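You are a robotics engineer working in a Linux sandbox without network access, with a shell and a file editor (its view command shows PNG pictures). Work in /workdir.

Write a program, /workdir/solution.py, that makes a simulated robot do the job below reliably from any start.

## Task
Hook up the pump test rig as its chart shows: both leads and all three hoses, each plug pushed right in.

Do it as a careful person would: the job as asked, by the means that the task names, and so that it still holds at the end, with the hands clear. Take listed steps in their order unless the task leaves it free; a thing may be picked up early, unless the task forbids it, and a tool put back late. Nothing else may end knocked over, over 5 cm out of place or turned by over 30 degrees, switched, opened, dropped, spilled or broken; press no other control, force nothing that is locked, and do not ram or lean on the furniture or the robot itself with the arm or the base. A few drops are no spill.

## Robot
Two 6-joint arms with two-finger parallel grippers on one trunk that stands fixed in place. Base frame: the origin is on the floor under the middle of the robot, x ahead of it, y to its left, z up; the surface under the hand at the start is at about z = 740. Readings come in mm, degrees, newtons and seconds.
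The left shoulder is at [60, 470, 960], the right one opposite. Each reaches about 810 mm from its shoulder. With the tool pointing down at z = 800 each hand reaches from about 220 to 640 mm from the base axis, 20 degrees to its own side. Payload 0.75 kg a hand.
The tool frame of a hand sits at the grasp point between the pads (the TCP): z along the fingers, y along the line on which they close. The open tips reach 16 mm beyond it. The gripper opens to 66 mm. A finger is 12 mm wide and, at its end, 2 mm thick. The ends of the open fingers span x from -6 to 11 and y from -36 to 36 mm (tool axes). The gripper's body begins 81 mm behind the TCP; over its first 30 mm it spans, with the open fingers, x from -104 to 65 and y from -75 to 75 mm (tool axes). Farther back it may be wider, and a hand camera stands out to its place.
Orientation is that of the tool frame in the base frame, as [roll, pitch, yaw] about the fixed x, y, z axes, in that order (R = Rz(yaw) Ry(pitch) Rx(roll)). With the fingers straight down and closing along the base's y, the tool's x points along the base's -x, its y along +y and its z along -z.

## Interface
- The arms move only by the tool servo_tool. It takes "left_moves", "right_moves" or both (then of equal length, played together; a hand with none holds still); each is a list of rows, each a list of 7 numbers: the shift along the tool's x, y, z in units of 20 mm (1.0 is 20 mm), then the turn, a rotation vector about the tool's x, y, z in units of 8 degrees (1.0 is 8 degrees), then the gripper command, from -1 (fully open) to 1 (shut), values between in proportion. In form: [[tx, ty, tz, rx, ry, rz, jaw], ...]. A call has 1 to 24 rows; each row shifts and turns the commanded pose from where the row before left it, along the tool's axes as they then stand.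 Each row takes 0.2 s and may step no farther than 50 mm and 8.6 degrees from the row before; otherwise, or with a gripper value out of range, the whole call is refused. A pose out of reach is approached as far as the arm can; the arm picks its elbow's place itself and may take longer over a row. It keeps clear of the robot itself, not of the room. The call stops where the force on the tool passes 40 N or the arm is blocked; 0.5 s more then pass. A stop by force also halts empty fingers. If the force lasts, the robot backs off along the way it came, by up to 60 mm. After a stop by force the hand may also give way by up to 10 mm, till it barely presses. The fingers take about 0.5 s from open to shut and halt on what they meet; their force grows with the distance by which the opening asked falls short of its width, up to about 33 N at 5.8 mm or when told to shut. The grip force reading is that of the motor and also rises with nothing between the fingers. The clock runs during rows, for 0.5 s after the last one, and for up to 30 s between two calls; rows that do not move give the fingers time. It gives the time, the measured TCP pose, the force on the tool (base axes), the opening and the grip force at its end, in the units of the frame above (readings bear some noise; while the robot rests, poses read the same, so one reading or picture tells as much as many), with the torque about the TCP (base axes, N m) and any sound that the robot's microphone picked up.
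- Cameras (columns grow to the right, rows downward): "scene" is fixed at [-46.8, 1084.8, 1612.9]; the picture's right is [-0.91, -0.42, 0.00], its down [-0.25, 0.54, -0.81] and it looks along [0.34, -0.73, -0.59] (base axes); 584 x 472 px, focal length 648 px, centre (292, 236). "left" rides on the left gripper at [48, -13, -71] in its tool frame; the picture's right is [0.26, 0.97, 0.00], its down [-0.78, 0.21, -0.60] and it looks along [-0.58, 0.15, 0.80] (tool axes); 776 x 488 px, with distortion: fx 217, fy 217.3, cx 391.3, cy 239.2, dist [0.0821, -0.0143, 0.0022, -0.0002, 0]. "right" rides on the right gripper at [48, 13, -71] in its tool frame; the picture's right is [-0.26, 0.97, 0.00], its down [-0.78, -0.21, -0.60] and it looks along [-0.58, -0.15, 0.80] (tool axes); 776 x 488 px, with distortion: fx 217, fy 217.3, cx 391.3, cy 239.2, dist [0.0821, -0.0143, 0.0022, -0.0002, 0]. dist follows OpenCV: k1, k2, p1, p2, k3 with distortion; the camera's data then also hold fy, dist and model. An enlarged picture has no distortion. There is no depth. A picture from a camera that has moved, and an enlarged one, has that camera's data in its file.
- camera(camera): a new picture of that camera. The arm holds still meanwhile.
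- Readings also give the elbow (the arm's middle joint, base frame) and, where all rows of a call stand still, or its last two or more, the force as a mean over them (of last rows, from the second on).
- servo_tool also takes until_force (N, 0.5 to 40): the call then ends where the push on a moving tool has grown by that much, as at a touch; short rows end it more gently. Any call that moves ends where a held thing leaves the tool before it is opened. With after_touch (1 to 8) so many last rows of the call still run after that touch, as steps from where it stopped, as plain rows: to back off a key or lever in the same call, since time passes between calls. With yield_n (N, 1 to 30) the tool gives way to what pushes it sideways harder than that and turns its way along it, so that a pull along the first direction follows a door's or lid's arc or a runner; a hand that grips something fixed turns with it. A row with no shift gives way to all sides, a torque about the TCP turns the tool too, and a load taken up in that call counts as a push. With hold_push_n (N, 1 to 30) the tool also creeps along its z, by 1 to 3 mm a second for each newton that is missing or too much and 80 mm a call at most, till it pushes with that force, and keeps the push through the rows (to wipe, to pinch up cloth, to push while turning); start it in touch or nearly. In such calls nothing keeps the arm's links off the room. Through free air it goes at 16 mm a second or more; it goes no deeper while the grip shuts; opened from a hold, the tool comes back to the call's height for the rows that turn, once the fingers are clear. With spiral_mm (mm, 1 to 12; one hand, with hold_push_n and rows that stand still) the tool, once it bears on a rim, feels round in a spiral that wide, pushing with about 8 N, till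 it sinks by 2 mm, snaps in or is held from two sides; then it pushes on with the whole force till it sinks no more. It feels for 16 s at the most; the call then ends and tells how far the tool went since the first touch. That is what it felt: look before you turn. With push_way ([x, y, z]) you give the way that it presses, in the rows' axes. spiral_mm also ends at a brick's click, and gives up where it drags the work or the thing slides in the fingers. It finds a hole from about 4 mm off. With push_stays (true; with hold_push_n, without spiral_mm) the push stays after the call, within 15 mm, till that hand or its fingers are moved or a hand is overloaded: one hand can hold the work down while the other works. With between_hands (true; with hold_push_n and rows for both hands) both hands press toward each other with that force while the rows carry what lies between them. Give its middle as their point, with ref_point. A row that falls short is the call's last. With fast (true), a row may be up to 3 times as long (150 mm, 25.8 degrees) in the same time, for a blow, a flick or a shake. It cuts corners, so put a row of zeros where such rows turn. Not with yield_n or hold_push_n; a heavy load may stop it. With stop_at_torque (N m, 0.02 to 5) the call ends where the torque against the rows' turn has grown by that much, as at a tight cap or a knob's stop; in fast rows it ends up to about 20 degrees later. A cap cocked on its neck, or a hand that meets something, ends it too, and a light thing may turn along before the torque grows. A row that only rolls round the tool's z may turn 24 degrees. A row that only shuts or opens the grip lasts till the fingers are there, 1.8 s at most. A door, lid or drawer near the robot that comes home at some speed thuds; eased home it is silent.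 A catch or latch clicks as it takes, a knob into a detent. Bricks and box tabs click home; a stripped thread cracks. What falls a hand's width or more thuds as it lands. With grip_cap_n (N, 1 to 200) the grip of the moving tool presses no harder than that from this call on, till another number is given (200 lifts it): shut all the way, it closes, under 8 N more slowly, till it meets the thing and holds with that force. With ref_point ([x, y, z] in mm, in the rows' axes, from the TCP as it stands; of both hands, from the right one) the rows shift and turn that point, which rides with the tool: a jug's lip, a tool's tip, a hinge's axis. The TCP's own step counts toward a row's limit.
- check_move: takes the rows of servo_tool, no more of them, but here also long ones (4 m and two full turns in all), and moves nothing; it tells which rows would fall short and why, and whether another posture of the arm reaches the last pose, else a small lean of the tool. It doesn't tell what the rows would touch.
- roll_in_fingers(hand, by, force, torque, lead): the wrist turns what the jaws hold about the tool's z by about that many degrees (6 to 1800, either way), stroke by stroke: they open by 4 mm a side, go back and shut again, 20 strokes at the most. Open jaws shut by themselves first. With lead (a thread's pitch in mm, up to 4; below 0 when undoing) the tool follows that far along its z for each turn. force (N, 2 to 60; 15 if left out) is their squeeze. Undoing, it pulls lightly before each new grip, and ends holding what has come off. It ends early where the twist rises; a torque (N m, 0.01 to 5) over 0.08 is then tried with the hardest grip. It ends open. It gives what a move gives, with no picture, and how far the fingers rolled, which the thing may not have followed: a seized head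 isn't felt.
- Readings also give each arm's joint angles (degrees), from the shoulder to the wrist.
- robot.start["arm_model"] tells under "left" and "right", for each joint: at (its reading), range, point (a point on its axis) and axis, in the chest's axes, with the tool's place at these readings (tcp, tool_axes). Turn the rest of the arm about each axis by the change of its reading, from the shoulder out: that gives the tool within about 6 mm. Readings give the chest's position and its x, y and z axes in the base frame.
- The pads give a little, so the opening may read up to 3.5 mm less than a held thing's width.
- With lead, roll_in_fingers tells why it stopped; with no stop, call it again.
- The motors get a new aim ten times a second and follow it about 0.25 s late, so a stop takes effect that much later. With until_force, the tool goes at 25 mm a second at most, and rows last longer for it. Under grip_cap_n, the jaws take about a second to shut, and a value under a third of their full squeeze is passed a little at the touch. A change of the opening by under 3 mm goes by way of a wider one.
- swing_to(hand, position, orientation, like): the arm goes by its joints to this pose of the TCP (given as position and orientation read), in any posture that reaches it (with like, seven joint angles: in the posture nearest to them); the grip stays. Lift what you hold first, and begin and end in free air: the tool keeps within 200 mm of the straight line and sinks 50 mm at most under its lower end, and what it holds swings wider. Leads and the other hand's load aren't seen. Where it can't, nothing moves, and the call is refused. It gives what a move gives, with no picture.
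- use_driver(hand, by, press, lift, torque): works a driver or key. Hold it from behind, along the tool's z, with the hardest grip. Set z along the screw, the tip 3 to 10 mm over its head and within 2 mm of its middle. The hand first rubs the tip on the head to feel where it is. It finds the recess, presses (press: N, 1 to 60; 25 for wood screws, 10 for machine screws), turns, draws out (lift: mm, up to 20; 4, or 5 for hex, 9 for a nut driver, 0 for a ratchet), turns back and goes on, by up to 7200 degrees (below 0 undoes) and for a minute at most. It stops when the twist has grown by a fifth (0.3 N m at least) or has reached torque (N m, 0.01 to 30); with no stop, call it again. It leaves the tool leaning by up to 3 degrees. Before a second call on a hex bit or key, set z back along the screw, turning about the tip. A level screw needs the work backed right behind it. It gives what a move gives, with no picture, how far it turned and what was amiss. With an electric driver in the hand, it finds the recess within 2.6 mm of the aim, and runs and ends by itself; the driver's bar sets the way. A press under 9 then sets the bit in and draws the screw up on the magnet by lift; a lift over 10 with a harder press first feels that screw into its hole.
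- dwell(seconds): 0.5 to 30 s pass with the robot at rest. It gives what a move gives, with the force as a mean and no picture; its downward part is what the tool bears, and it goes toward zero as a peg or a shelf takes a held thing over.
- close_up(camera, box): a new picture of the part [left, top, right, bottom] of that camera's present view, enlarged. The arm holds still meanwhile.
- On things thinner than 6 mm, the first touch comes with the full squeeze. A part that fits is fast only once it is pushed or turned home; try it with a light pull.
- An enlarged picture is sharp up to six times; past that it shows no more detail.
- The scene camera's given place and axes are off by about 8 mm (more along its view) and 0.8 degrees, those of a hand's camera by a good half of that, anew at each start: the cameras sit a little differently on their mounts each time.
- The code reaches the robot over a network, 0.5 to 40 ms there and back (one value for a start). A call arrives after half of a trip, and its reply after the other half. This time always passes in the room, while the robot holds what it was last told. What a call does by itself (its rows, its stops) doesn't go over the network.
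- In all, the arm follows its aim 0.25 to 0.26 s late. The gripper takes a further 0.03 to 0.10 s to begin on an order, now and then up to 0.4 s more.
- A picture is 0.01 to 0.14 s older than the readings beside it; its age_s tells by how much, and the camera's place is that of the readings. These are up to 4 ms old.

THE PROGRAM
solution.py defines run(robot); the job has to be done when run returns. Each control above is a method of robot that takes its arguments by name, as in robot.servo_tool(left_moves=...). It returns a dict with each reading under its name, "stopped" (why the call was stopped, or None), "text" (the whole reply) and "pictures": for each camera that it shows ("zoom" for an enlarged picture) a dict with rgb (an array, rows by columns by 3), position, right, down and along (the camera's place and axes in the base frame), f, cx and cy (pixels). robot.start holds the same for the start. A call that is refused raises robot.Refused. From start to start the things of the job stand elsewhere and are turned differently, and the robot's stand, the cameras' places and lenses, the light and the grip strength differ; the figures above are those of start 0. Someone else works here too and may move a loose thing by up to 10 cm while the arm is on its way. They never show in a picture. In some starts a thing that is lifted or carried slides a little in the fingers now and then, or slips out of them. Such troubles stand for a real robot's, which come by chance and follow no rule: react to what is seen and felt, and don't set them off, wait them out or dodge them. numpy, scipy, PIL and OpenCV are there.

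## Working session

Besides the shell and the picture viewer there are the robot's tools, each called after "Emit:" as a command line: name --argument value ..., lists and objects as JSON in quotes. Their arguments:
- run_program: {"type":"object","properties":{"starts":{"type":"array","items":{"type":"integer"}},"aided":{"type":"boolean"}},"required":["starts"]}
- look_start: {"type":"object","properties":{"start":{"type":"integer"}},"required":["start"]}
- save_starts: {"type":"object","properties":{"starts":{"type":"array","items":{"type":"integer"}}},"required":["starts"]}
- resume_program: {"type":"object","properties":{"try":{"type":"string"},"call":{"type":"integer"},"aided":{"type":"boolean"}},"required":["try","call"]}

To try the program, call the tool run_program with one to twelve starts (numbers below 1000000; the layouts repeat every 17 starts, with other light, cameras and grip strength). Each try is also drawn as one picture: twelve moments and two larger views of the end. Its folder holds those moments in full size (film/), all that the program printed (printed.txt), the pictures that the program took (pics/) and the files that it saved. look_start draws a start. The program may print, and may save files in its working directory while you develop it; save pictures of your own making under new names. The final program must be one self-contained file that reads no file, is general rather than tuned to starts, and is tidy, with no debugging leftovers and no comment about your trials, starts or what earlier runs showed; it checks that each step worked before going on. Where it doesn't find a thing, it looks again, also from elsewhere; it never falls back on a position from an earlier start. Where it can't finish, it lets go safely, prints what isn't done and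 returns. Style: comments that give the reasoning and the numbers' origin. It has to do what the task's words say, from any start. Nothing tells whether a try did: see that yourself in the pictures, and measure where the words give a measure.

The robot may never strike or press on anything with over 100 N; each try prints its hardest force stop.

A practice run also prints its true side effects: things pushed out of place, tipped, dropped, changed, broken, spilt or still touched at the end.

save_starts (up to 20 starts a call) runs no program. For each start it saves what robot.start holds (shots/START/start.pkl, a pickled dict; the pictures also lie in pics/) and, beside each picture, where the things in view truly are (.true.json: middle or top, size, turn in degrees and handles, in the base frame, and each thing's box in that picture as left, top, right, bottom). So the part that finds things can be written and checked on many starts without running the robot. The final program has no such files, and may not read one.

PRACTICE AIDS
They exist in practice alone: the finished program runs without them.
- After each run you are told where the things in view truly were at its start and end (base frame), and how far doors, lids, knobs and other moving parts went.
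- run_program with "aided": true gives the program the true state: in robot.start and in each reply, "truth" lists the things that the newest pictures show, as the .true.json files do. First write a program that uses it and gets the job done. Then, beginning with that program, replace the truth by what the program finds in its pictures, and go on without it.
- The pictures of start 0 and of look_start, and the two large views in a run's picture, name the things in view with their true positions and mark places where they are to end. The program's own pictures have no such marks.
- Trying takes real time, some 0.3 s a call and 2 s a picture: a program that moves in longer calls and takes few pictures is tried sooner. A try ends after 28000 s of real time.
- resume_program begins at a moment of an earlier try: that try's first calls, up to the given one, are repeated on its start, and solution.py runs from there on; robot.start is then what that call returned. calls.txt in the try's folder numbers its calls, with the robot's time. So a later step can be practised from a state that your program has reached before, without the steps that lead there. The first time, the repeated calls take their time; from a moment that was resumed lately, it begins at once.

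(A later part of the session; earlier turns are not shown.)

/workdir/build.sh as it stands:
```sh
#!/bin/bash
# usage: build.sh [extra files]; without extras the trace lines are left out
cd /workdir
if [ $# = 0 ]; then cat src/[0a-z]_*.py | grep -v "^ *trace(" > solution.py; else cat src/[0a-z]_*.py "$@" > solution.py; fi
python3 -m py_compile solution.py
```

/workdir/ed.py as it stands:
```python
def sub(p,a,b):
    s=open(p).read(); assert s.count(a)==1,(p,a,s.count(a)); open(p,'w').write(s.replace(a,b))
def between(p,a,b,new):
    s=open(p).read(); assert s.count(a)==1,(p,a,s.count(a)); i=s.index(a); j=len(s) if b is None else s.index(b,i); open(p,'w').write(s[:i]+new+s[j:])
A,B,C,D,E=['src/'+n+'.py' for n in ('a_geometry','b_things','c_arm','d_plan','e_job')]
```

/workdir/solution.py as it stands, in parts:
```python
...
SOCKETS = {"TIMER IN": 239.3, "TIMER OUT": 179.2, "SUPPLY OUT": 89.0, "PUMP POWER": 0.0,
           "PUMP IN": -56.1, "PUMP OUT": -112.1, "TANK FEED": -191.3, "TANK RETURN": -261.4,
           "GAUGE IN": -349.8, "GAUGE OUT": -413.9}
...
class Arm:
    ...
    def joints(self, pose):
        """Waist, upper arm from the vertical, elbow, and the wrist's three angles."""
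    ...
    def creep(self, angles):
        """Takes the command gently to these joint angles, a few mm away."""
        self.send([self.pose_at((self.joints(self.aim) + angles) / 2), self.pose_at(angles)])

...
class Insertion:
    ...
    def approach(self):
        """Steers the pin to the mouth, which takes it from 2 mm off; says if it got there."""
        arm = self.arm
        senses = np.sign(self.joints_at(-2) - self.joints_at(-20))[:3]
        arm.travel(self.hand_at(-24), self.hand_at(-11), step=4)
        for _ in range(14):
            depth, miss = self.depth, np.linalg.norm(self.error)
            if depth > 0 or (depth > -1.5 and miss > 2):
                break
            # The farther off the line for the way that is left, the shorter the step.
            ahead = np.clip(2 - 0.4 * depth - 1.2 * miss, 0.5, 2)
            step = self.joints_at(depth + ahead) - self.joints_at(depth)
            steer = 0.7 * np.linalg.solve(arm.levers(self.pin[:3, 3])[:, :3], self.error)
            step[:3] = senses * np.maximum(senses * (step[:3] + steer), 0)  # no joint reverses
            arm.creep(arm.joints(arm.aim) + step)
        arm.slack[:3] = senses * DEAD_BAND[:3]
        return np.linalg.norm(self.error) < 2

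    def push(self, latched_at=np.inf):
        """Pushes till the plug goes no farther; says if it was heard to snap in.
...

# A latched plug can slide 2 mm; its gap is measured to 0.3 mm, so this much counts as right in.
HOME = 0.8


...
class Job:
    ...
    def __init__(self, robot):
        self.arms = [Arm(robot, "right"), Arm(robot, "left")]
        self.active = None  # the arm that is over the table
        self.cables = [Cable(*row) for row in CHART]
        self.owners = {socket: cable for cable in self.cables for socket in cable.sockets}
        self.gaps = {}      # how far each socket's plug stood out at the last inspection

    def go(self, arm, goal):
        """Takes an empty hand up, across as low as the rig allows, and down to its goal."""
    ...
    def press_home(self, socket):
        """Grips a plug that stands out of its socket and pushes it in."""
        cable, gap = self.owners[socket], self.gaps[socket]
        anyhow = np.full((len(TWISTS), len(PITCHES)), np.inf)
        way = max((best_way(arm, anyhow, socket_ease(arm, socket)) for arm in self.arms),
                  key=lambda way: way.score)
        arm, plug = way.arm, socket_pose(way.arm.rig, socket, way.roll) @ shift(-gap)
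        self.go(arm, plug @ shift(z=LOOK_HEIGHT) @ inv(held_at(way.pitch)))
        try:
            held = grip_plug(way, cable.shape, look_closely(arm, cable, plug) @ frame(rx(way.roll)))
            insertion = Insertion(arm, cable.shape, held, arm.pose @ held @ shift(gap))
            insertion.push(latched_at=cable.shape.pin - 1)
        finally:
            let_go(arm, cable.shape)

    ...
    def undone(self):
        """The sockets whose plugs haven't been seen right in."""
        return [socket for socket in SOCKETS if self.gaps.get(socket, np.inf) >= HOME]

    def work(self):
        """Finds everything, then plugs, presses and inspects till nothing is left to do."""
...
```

```bash
cd /workdir && python3 - <<'EOF'
from ed import *
sub(E,'''# A latched plug can slide 2 mm; its gap is measured to 0.3 mm, so this much counts as right in.
HOME = 0.8
''','''# The gap below which a plug counts as right in, after no, one and two presses. A latched plug can
# slide 2 mm; the gap reads to about 0.3 mm, and a small one that pressing leaves is the reading's.
HOME = (0.8, 1.0, 1.2)
''')
sub(E,'''        self.gaps = {}      # how far each socket's plug stood out at the last inspection
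''','''        self.gaps = {}      # how far each socket's plug stood out at the last inspection
        self.presses = collections.Counter()
''')
sub(E,'''            insertion.push(latched_at=cable.shape.pin - 1)
''','''            insertion.push(latched_at=cable.shape.pin - 1)
            self.presses[socket] += 1
''')
sub(E,'''        return [socket for socket in SOCKETS if self.gaps.get(socket, np.inf) >= HOME]
''','''        return [socket for socket in SOCKETS
                if self.gaps.get(socket, np.inf) >= HOME[min(self.presses[socket], 2)]]
''')
sub(E,'''        for _ in range(14):
''','''        asked = self.depth
        for _ in range(14):
''')
sub(E,'''            if depth > 0 or (depth > -1.5 and miss > 2):
                break
''','''            # In free air the pin trails its steps by under 4 mm; by 7, something is in its way.
            if depth > 0 or (depth > -1.5 and miss > 2) or asked - depth > 7:
                break
''')
sub(E,'''            arm.creep(arm.joints(arm.aim) + step)
''','''            arm.creep(arm.joints(arm.aim) + step)
            asked += ahead
''')
sub(E,'''        return np.linalg.norm(self.error) < 2
''','''        return self.depth > -2.5 and np.linalg.norm(self.error) < 2
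''')
EOF
./build.sh && awk 'length>100{print FILENAME": "FNR": "length}' solution.py; grep -n "trace\|open(\|pickle\|truth" solution.py; cp -r src tmp/src_025; md5sum solution.py
```

```text
211113d9c62c32ce88539da5d54f8f9e  solution.py
```

Emit:
run_program --starts '[1012,1013,1014,1015,1016,1017,1018,1019,2013]' --aided false

```text
start 1012: the program ran to its end; ended at 795 s after 505 calls; force stops 0; side effects: none; picture: runs/025_start1012/film.png
truly, at the start (base frame, mm): red lead middle [350.0, 291.0, 743.0]; red power plug middle [468.0, 328.0, 748.0], turned -89.0 degrees; red power plug middle [470.0, 258.0, 748.0], turned -89.0 degrees; black lead middle [280.0, 217.0, 743.0]; black power plug middle [403.0, 232.0, 748.0], turned -100.0 degrees; black power plug middle [392.0, 163.0, 748.0], turned -100.0 degrees; blue hose middle [305.0, 111.0, 744.0]; blue hose plug middle [430.0, 101.0, 748.0], turned -111.0 degrees; blue hose plug middle [405.0, 36.0, 748.0], turned -111.0 degrees; yellow hose middle [260.0, -132.0, 744.0]; yellow hose plug middle [367.0, -67.0, 748.0], turned -75.0 degrees; yellow hose plug middle [385.0, -134.0, 748.0], turned -75.0 degrees; green hose middle [311.0, -304.0, 744.0]; green hose plug middle [396.0, -212.0, 748.0], turned -59.0 degrees; green hose plug middle [432.0, -272.0, 748.0], turned -59.0 degrees; cell pack middle [320.0, -405.0, 748.0], turned 0.0 degrees
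truly, at the end (base frame, mm): red lead middle [398.0, 296.0, 766.0]; red power plug middle [510.0, 368.0, 792.0], turned -89.0 degrees; red power plug middle [510.0, 218.0, 792.0], turned -90.0 degrees; black lead middle [400.0, 213.0, 764.0]; black power plug middle [509.0, 308.0, 791.0], turned -88.0 degrees; black power plug middle [510.0, 129.0, 792.0], turned -90.0 degrees; blue hose middle [397.0, 3.0, 768.0]; blue hose plug middle [512.0, 73.0, 792.0], turned -90.0 degrees; blue hose plug middle [512.0, -62.0, 792.0], turned -90.0 degrees; yellow hose middle [409.0, -101.0, 767.0]; yellow hose plug middle [512.0, 17.0, 792.0], turned -90.0 degrees; yellow hose plug middle [512.0, -220.0, 792.0], turned -90.0 degrees; green hose middle [398.0, -209.0, 766.0]; green hose plug middle [512.0, -132.0, 792.0], turned -90.0 degrees; green hose plug middle [512.0, -284.0, 792.0], turned -90.0 degrees; cell pack middle [320.0, -405.0, 748.0], turned 0.0 degrees
All ten plugs are seen right in.

start 1013: the program ran to its end; ended at 719 s after 455 calls; force stops 0; side effects: none; picture: runs/025_start1013/film.png
truly, at the start (base frame, mm): red lead middle [337.0, 357.0, 743.0]; red power plug middle [460.0, 339.0, 748.0], turned -115.0 degrees; red power plug middle [430.0, 275.0, 748.0], turned -115.0 degrees; black lead middle [324.0, 102.0, 743.0]; black power plug middle [431.0, 164.0, 748.0], turned -76.0 degrees; black power plug middle [448.0, 97.0, 748.0], turned -76.0 degrees; blue hose middle [349.0, -16.0, 744.0]; blue hose plug middle [471.0, 11.0, 748.0], turned -94.0 degrees; blue hose plug middle [466.0, -59.0, 748.0], turned -94.0 degrees; yellow hose middle [305.0, -205.0, 744.0]; yellow hose plug middle [383.0, -107.0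, 748.0], turned -55.0 degrees; yellow hose plug middle [424.0, -165.0, 748.0], turned -55.0 degrees; green hose middle [272.0, -204.0, 748.0]; green hose plug middle [390.0, -248.0, 749.0], turned -129.0 degrees; green hose plug middle [346.0, -306.0, 749.0], turned -125.0 degrees; cell pack middle [320.0, -455.0, 748.0], turned 0.0 degrees
truly, at the end (base frame, mm): red lead middle [398.0, 244.0, 767.0]; red power plug middle [510.0, 318.0, 792.0], turned -90.0 degrees; red power plug middle [510.0, 168.0, 793.0], turned -90.0 degrees; black lead middle [400.0, 168.0, 766.0]; black power plug middle [510.0, 258.0, 792.0], turned -90.0 degrees; black power plug middle [510.0, 79.0, 792.0], turned -90.0 degrees; blue hose middle [397.0, -42.0, 766.0]; blue hose plug middle [512.0, 23.0, 792.0], turned -90.0 degrees; blue hose plug middle [512.0, -112.0, 792.0], turned -90.0 degrees; yellow hose middle [407.0, -153.0, 772.0]; yellow hose plug middle [512.0, -33.0, 791.0], turned -89.0 degrees; yellow hose plug middle [512.0, -270.0, 792.0], turned -90.0 degrees; green hose middle [398.0, -258.0, 767.0]; green hose plug middle [512.0, -182.0, 792.0], turned -90.0 degrees; green hose plug middle [512.0, -334.0, 792.0], turned -90.0 degrees; cell pack middle [320.0, -455.0, 748.0], turned 0.0 degrees
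truly, parts that move: brown spares box inner wall turns from 90 (shut) to 0 (open) degrees: -0 at the start, -0 to -0 on the way, -0 at the end
All ten plugs are seen right in.

start 1014: the program ran to its end; ended at 689 s after 439 calls; force stops 0; side effects: none; picture: runs/025_start1014/film.png
truly, at the start (base frame, mm): red lead middle [322.0, 355.0, 743.0]; red power plug middle [435.0, 404.0, 748.0], turned -83.0 degrees; red power plug middle [444.0, 335.0, 748.0], turned -83.0 degrees; black lead middle [357.0, 167.0, 743.0]; black power plug middle [442.0, 258.0, 748.0], turned -59.0 degrees; black power plug middle [477.0, 198.0, 748.0], turned -59.0 degrees; blue hose middle [326.0, 55.0, 744.0]; blue hose plug middle [421.0, 137.0, 748.0], turned -66.0 degrees; blue hose plug middle [450.0, 73.0, 748.0], turned -66.0 degrees; yellow hose middle [317.0, -67.0, 744.0]; yellow hose plug middle [432.0, -18.0, 748.0], turned -83.0 degrees; yellow hose plug middle [440.0, -87.0, 748.0], turned -83.0 degrees; green hose middle [348.0, -166.0, 744.0]; green hose plug middle [472.0, -177.0, 748.0], turned -111.0 degrees; green hose plug middle [447.0, -242.0, 748.0], turned -111.0 degrees; cell pack middle [320.0, -355.0, 748.0], turned 0.0 degrees
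truly, at the end (base frame, mm): red lead middle [397.0, 345.0, 768.0]; red power plug middle [509.0, 418.0, 793.0], turned -89.0 degrees; red power plug middle [510.0, 268.0, 792.0], turned -89.0 degrees; black lead middle [400.0, 269.0, 766.0]; black power plug middle [509.0, 358.0, 792.0], turned -90.0 degrees; black power plug middle [510.0, 179.0, 792.0], turned -90.0 degrees; blue hose middle [397.0, 56.0, 768.0]; blue hose plug middle [512.0, 123.0, 792.0], turned -90.0 degrees; blue hose plug middle [512.0, -12.0, 793.0], turned -90.0 degrees; yellow hose middle [409.0, -53.0, 770.0]; yellow hose plug middle [512.0, 68.0, 792.0], turned -91.0 degrees; yellow hose plug middle [512.0, -170.0, 792.0], turned -90.0 degrees; green hose middle [398.0, -159.0, 766.0]; green hose plug middle [512.0, -82.0, 792.0], turned -91.0 degrees; green hose plug middle [512.0, -234.0, 792.0], turned -90.0 degrees; brown spares box right front ear middle [280.0, -521.0, 741.0], turned to -0.0 degrees (shut 90.0, open 0.0)
truly, parts that move: brown spares box right front ear turns from 90 (shut) to 0 (open) degrees: -0 at the start, -0 to -0 on the way, -0 at the end
Setback with the yellow cable: the fingers don't get down beside the plug
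All ten plugs are seen right in.

start 1015: the program ran to its end; ended at 633 s after 419 calls; force stops 0; side effects: none; picture: runs/025_start1015/film.png
truly, at the start (base frame, mm): red lead middle [275.0, 225.0, 744.0]; red power plug middle [395.0, 257.0, 748.0], turned -93.0 degrees; red power plug middle [393.0, 187.0, 748.0], turned -92.0 degrees; black lead middle [355.0, 258.0, 743.0]; black power plug middle [479.0, 263.0, 748.0], turned -104.0 degrees; black power plug middle [462.0, 195.0, 748.0], turned -104.0 degrees; blue hose middle [296.0, 39.0, 744.0]; blue hose plug middle [414.0, 82.0, 748.0], turned -86.0 degrees; blue hose plug middle [418.0, 12.0, 748.0], turned -86.0 degrees; yellow hose middle [351.0, -164.0, 745.0]; yellow hose plug middle [461.0, -105.0, 748.0], turned -78.0 degrees; yellow hose plug middle [476.0, -174.0, 748.0], turned -78.0 degrees; green hose middle [350.0, -242.0, 745.0]; green hose plug middle [470.0, -275.0, 748.0], turned -121.0 degrees; green hose plug middle [434.0, -335.0, 748.0], turned -121.0 degrees; cell pack middle [320.0, -405.0, 748.0], turned 0.0 degrees
truly, at the end (base frame, mm): red lead middle [397.0, 294.0, 766.0]; red power plug middle [510.0, 368.0, 792.0], turned -89.0 degrees; red power plug middle [510.0, 218.0, 791.0], turned -91.0 degrees; black lead middle [401.0, 222.0, 767.0]; black power plug middle [510.0, 308.0, 792.0], turned -90.0 degrees; black power plug middle [510.0, 129.0, 793.0], turned -89.0 degrees; blue hose middle [397.0, 7.0, 767.0]; blue hose plug middle [512.0, 73.0, 792.0], turned -90.0 degrees; blue hose plug middle [512.0, -62.0, 792.0], turned -90.0 degrees; yellow hose middle [407.0, -101.0, 772.0]; yellow hose plug middle [512.0, 17.0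, 792.0], turned -90.0 degrees; yellow hose plug middle [512.0, -220.0, 791.0], turned -90.0 degrees; green hose middle [398.0, -204.0, 766.0]; green hose plug middle [512.0, -132.0, 792.0], turned -90.0 degrees; green hose plug middle [512.0, -284.0, 791.0], turned -90.0 degrees; cell pack middle [320.0, -405.0, 748.0], turned 0.0 degrees
All ten plugs are seen right in.

start 1016: the program ran to its end; ended at 649 s after 414 calls; force stops 0; side effects: none; picture: runs/025_start1016/film.png
truly, at the start (base frame, mm): red lead middle [341.0, 305.0, 743.0]; red power plug middle [465.0, 299.0, 748.0], turned -109.0 degrees; red power plug middle [442.0, 233.0, 748.0], turned -109.0 degrees; black lead middle [317.0, 155.0, 743.0]; black power plug middle [437.0, 128.0, 748.0], turned -119.0 degrees; black power plug middle [403.0, 67.0, 748.0], turned -119.0 degrees; blue hose middle [349.0, -73.0, 744.0]; blue hose plug middle [455.0, -8.0, 748.0], turned -75.0 degrees; blue hose plug middle [474.0, -75.0, 748.0], turned -75.0 degrees; yellow hose middle [262.0, -214.0, 746.0]; yellow hose plug middle [381.0, -174.0, 748.0], turned -93.0 degrees; yellow hose plug middle [383.0, -246.0, 749.0], turned -87.0 degrees; green hose middle [305.0, -275.0, 744.0]; green hose plug middle [430.0, -289.0, 748.0], turned -113.0 degrees; green hose plug middle [403.0, -354.0, 748.0], turned -113.0 degrees
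truly, at the end (base frame, mm): red lead middle [398.0, 194.0, 767.0]; red power plug middle [510.0, 268.0, 792.0], turned -90.0 degrees; red power plug middle [510.0, 118.0, 792.0], turned -90.0 degrees; black lead middle [400.0, 117.0, 767.0]; black power plug middle [510.0, 208.0, 792.0], turned -90.0 degrees; black power plug middle [510.0, 29.0, 792.0], turned -90.0 degrees; blue hose middle [397.0, -93.0, 767.0]; blue hose plug middle [512.0, -27.0, 792.0], turned -90.0 degrees; blue hose plug middle [512.0, -162.0, 792.0], turned -90.0 degrees; yellow hose middle [407.0, -202.0, 773.0]; yellow hose plug middle [512.0, -83.0, 792.0], turned -90.0 degrees; yellow hose plug middle [512.0, -320.0, 792.0], turned -90.0 degrees; green hose middle [398.0, -308.0, 766.0]; green hose plug middle [512.0, -232.0, 792.0], turned -90.0 degrees; green hose plug middle [512.0, -384.0, 792.0], turned -90.0 degrees; cell pack middle [320.0, -505.0, 748.0], turned 0.0 degrees
All ten plugs are seen right in.

start 1017: the program ran to its end; ended at 703 s after 453 calls; force stops 0; side effects: none; picture: runs/025_start1017/film.png
truly, at the start (base frame, mm): red lead middle [357.0, 363.0, 743.0]; red power plug middle [481.0, 369.0, 748.0], turned -104.0 degrees; red power plug middle [464.0, 301.0, 748.0], turned -104.0 degrees; black lead middle [359.0, 166.0, 743.0]; black power plug middle [482.0, 184.0, 748.0], turned -98.0 degrees; black power plug middle [472.0, 115.0, 748.0], turned -98.0 degrees; blue hose middle [334.0, 66.0, 744.0]; blue hose plug middle [458.0, 49.0, 748.0], turned -114.0 degrees; blue hose plug middle [429.0, -15.0, 748.0], turned -114.0 degrees; yellow hose middle [290.0, -183.0, 744.0]; yellow hose plug middle [397.0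, -109.0, 748.0], turned -66.0 degrees; yellow hose plug middle [412.0, -180.0, 748.0], turned -68.0 degrees; green hose middle [304.0, -299.0, 744.0]; green hose plug middle [421.0, -245.0, 748.0], turned -79.0 degrees; green hose plug middle [425.0, -315.0, 748.0], turned -80.0 degrees; cell pack middle [320.0, -405.0, 748.0], turned 0.0 degrees
truly, at the end (base frame, mm): red lead middle [397.0, 294.0, 765.0]; red power plug middle [510.0, 368.0, 792.0], turned -90.0 degrees; red power plug middle [509.0, 218.0, 791.0], turned -90.0 degrees; black lead middle [400.0, 218.0, 767.0]; black power plug middle [510.0, 308.0, 792.0], turned -90.0 degrees; black power plug middle [510.0, 129.0, 792.0], turned -90.0 degrees; blue hose middle [397.0, 7.0, 767.0]; blue hose plug middle [512.0, 73.0, 792.0], turned -90.0 degrees; blue hose plug middle [512.0, -62.0, 792.0], turned -90.0 degrees; yellow hose middle [408.0, -101.0, 770.0]; yellow hose plug middle [512.0, 17.0, 792.0], turned -90.0 degrees; yellow hose plug middle [512.0, -220.0, 792.0], turned -90.0 degrees; green hose middle [398.0, -209.0, 767.0]; green hose plug middle [512.0, -132.0, 792.0], turned -90.0 degrees; green hose plug middle [512.0, -284.0, 792.0], turned -90.0 degrees; cell pack middle [320.0, -405.0, 748.0], turned 0.0 degrees
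All ten plugs are seen right in.

start 1018: the program ran to its end; ended at 639 s after 421 calls; force stops 0; side effects: none; picture: runs/025_start1018/film.png
truly, at the start (base frame, mm): red lead middle [275.0, 313.0, 743.0]; red power plug middle [398.0, 300.0, 748.0], turned -112.0 degrees; red power plug middle [371.0, 235.0, 748.0], turned -112.0 degrees; black lead middle [390.0, 237.0, 743.0]; black power plug middle [499.0, 295.0, 748.0], turned -79.0 degrees; black power plug middle [513.0, 227.0, 748.0], turned -79.0 degrees; blue hose middle [349.0, 96.0, 744.0]; blue hose plug middle [473.0, 114.0, 748.0], turned -98.0 degrees; blue hose plug middle [463.0, 44.0, 748.0], turned -98.0 degrees; yellow hose middle [351.0, -86.0, 744.0]; yellow hose plug middle [468.0, -40.0, 748.0], turned -85.0 degrees; yellow hose plug middle [474.0, -110.0, 748.0], turned -85.0 degrees; green hose middle [331.0, -186.0, 744.0]; green hose plug middle [456.0, -179.0, 748.0], turned -103.0 degrees; green hose plug middle [440.0, -247.0, 748.0], turned -103.0 degrees; cell pack middle [370.0, -355.0, 748.0], turned 0.0 degrees
truly, at the end (base frame, mm): red lead middle [447.0, 344.0, 766.0]; red power plug middle [560.0, 418.0, 792.0], turned -90.0 degrees; red power plug middle [560.0, 268.0, 791.0], turned -90.0 degrees; black lead middle [451.0, 266.0, 767.0]; black power plug middle [560.0, 358.0, 792.0], turned -89.0 degrees; black power plug middle [560.0, 179.0, 792.0], turned -90.0 degrees; blue hose middle [447.0, 56.0, 767.0]; blue hose plug middle [562.0, 123.0, 792.0], turned -90.0 degrees; blue hose plug middle [562.0, -12.0, 792.0], turned -90.0 degrees; yellow hose middle [458.0, -51.0, 770.0]; yellow hose plug middle [562.0, 67.0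, 792.0], turned -89.0 degrees; yellow hose plug middle [562.0, -170.0, 792.0], turned -90.0 degrees; green hose middle [448.0, -160.0, 767.0]; green hose plug middle [562.0, -82.0, 792.0], turned -90.0 degrees; green hose plug middle [562.0, -234.0, 792.0], turned -90.0 degrees; brown spares box right front ear middle [330.0, -521.0, 741.0], turned to -0.0 degrees (shut 90.0, open 0.0)
truly, parts that move: brown spares box right front ear turns from 90 (shut) to 0 (open) degrees: -0 at the start, -0 to -0 on the way, -0 at the end; brown spares box inner wall turns from 90 (shut) to 0 (open) degrees: -0 at the start, -0 to -0 on the way, -0 at the end
All ten plugs are seen right in.

start 1019: the program ran to its end; ended at 668 s after 423 calls; force stops 0; side effects: none; picture: runs/025_start1019/film.png
truly, at the start (base frame, mm): red lead middle [282.0, 330.0, 743.0]; red power plug middle [398.0, 374.0, 748.0], turned -85.0 degrees; red power plug middle [403.0, 304.0, 748.0], turned -86.0 degrees; black lead middle [295.0, 228.0, 743.0]; black power plug middle [417.0, 248.0, 748.0], turned -97.0 degrees; black power plug middle [409.0, 178.0, 748.0], turned -97.0 degrees; blue hose middle [268.0, 61.0, 746.0]; blue hose plug middle [390.0, 85.0, 748.0], turned -95.0 degrees; blue hose plug middle [385.0, 15.0, 748.0], turned -95.0 degrees; yellow hose middle [334.0, 7.0, 744.0]; yellow hose plug middle [459.0, 17.0, 748.0], turned -101.0 degrees; yellow hose plug middle [445.0, -51.0, 748.0], turned -101.0 degrees; green hose middle [283.0, -198.0, 744.0]; green hose plug middle [409.0, -191.0, 748.0], turned -103.0 degrees; green hose plug middle [393.0, -259.0, 748.0], turned -103.0 degrees
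truly, at the end (base frame, mm): red lead middle [398.0, 294.0, 766.0]; red power plug middle [510.0, 368.0, 792.0], turned -90.0 degrees; red power plug middle [510.0, 218.0, 792.0], turned -90.0 degrees; black lead middle [401.0, 216.0, 766.0]; black power plug middle [510.0, 308.0, 792.0], turned -89.0 degrees; black power plug middle [510.0, 129.0, 792.0], turned -90.0 degrees; blue hose middle [397.0, 4.0, 767.0]; blue hose plug middle [512.0, 73.0, 792.0], turned -90.0 degrees; blue hose plug middle [512.0, -62.0, 792.0], turned -90.0 degrees; yellow hose middle [408.0, -101.0, 770.0]; yellow hose plug middle [512.0, 17.0, 792.0], turned -90.0 degrees; yellow hose plug middle [512.0, -220.0, 792.0], turned -90.0 degrees; green hose middle [398.0, -209.0, 767.0]; green hose plug middle [512.0, -132.0, 792.0], turned -90.0 degrees; green hose plug middle [512.0, -284.0, 792.0], turned -90.0 degrees; cell pack middle [320.0, -405.0, 748.0], turned 0.0 degrees
truly, parts that move: brown spares box inner wall turns from 90 (shut) to 0 (open) degrees: -0 at the start, -0 to -0 on the way, -0 at the end
All ten plugs are seen right in.

start 2013: the program ran to its end; ended at 1319 s after 782 calls; force stops 0; side effects: none; picture: runs/025_start2013/film.png
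truly, at the start (base frame, mm): red lead middle [390.0, 431.0, 743.0]; red power plug middle [513.0, 422.0, 748.0], turned -110.0 degrees; red power plug middle [489.0, 357.0, 748.0], turned -110.0 degrees; black lead middle [369.0, 283.0, 743.0]; black power plug middle [486.0, 243.0, 748.0], turned -125.0 degrees; black power plug middle [445.0, 186.0, 748.0], turned -125.0 degrees; blue hose middle [371.0, 46.0, 744.0]; blue hose plug middle [483.0, 104.0, 748.0], turned -78.0 degrees; blue hose plug middle [496.0, 35.0, 748.0], turned -78.0 degrees; yellow hose middle [284.0, -10.0, 746.0]; yellow hose plug middle [403.0, 33.0, 749.0], turned -88.0 degrees; yellow hose plug middle [406.0, -43.0, 748.0], turned -87.0 degrees; green hose middle [286.0, -176.0, 744.0]; green hose plug middle [406.0, -140.0, 748.0], turned -89.0 degrees; green hose plug middle [407.0, -210.0, 748.0], turned -89.0 degrees; cell pack middle [370.0, -355.0, 748.0], turned 0.0 degrees
truly, at the end (base frame, mm): red lead middle [449.0, 339.0, 766.0]; red power plug middle [560.0, 418.0, 792.0], turned -90.0 degrees; red power plug middle [559.0, 268.0, 793.0], turned -89.0 degrees; black lead middle [450.0, 269.0, 766.0]; black power plug middle [559.0, 358.0, 792.0], turned -90.0 degrees; black power plug middle [560.0, 179.0, 792.0], turned -90.0 degrees; blue hose middle [447.0, 58.0, 766.0]; blue hose plug middle [562.0, 123.0, 792.0], turned -90.0 degrees; blue hose plug middle [562.0, -12.0, 792.0], turned -90.0 degrees; yellow hose middle [458.0, -53.0, 769.0]; yellow hose plug middle [562.0, 67.0, 792.0], turned -90.0 degrees; yellow hose plug middle [562.0, -170.0, 792.0], turned -91.0 degrees; green hose middle [448.0, -157.0, 767.0]; green hose plug middle [562.0, -82.0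, 792.0], turned -90.0 degrees; green hose plug middle [562.0, -234.0, 791.0], turned -90.0 degrees; brown spares box right front ear middle [330.0, -521.0, 741.0], turned to -0.0 degrees (shut 90.0, open 0.0)
truly, parts that move: brown spares box right front ear turns from 90 (shut) to 0 (open) degrees: -0 at the start, -0 to -0 on the way, -0 at the end; brown spares box inner wall turns from 90 (shut) to 0 (open) degrees: -0 at the start, -0 to -0 on the way, -0 at the end
Setback with the red cable: the socket doesn't show
Setback with the red cable: the socket doesn't show
Setback with the blue cable: the socket doesn't show
Setback with the blue cable: the socket doesn't show
Setback with the red cable: the socket doesn't show
Setback with the red cable: the socket doesn't show
Setback with the blue cable: the socket doesn't show
Setback with the red cable: the socket doesn't show
Setback with the red cable: the socket doesn't show
Setback with the red cable: the socket doesn't show
Setback with the red cable: the socket doesn't show
Setback with the red cable: the socket doesn't show
All ten plugs are seen right in.
```

```bash
cd /workdir && ls runs | tail -15 && ls runs/025_start2013/pics | head -100 && cat runs/025_start2013/printed.txt
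```

```text
024_start1006
024_start1007
024_start1008
024_start1009
024_start1010
024_start1011
025_start1012
025_start1013
025_start1014
025_start1015
025_start1016
025_start1017
025_start1018
025_start1019
025_start2013
000_left.json
000_left.png
000_right.json
000_right.png
000_scene.json
000_scene.png
006_zoom.json
006_zoom.png
008_right.json
008_right.png
011_right.json
011_right.png
013_right.json
013_right.png
016_right.json
016_right.png
022_zoom.json
022_zoom.png
024_left.json
024_left.png
027_left.json
027_left.png
029_left.json
029_left.png
032_left.json
032_left.png
035_left.json
035_left.png
038_left.json
038_left.png
041_left.json
041_left.png
047_right.json
047_right.png
051_left.json
051_left.png
055_zoom.json
055_zoom.png
068_zoom.json
068_zoom.png
069_zoom.json
069_zoom.png
082_left.json
082_left.png
086_zoom.json
086_zoom.png
098_zoom.json
098_zoom.png
099_zoom.json
099_zoom.png
112_left.json
112_left.png
114_left.json
114_left.png
116_left.json
116_left.png
118_left.json
118_left.png
121_left.json
121_left.png
123_left.json
123_left.png
125_zoom.json
125_zoom.png
134_zoom.json
134_zoom.png
135_zoom.json
135_zoom.png
159_left.json
159_left.png
161_left.json
161_left.png
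163_left.json
163_left.png
165_zoom.json
165_zoom.png
174_zoom.json
174_zoom.png
175_zoom.json
175_zoom.png
198_left.json
198_left.png
204_zoom.json
204_zoom.png
212_zoom.json
212_zoom.png
213_zoom.json
213_zoom.png
240_right.json
240_right.png
246_zoom.json
246_zoom.png
254_zoom.json
254_zoom.png
255_zoom.json
255_zoom.png
281_left.json
281_left.png
284_zoom.json
284_zoom.png
Setback with the red cable: the socket doesn't show
Setback with the red cable: the socket doesn't show
Setback with the blue cable: the socket doesn't show
Setback with the blue cable: the socket doesn't show
Setback with the red cable: the socket doesn't show
Setback with the red cable: the socket doesn't show
Setback with the blue cable: the socket doesn't show
Setback with the red cable: the socket doesn't show
Setback with the red cable: the socket doesn't show
Setback with the red cable: the socket doesn't show
Setback with the red cable: the socket doesn't show
Setback with the red cable: the socket doesn't show
All ten plugs are seen right in.
```

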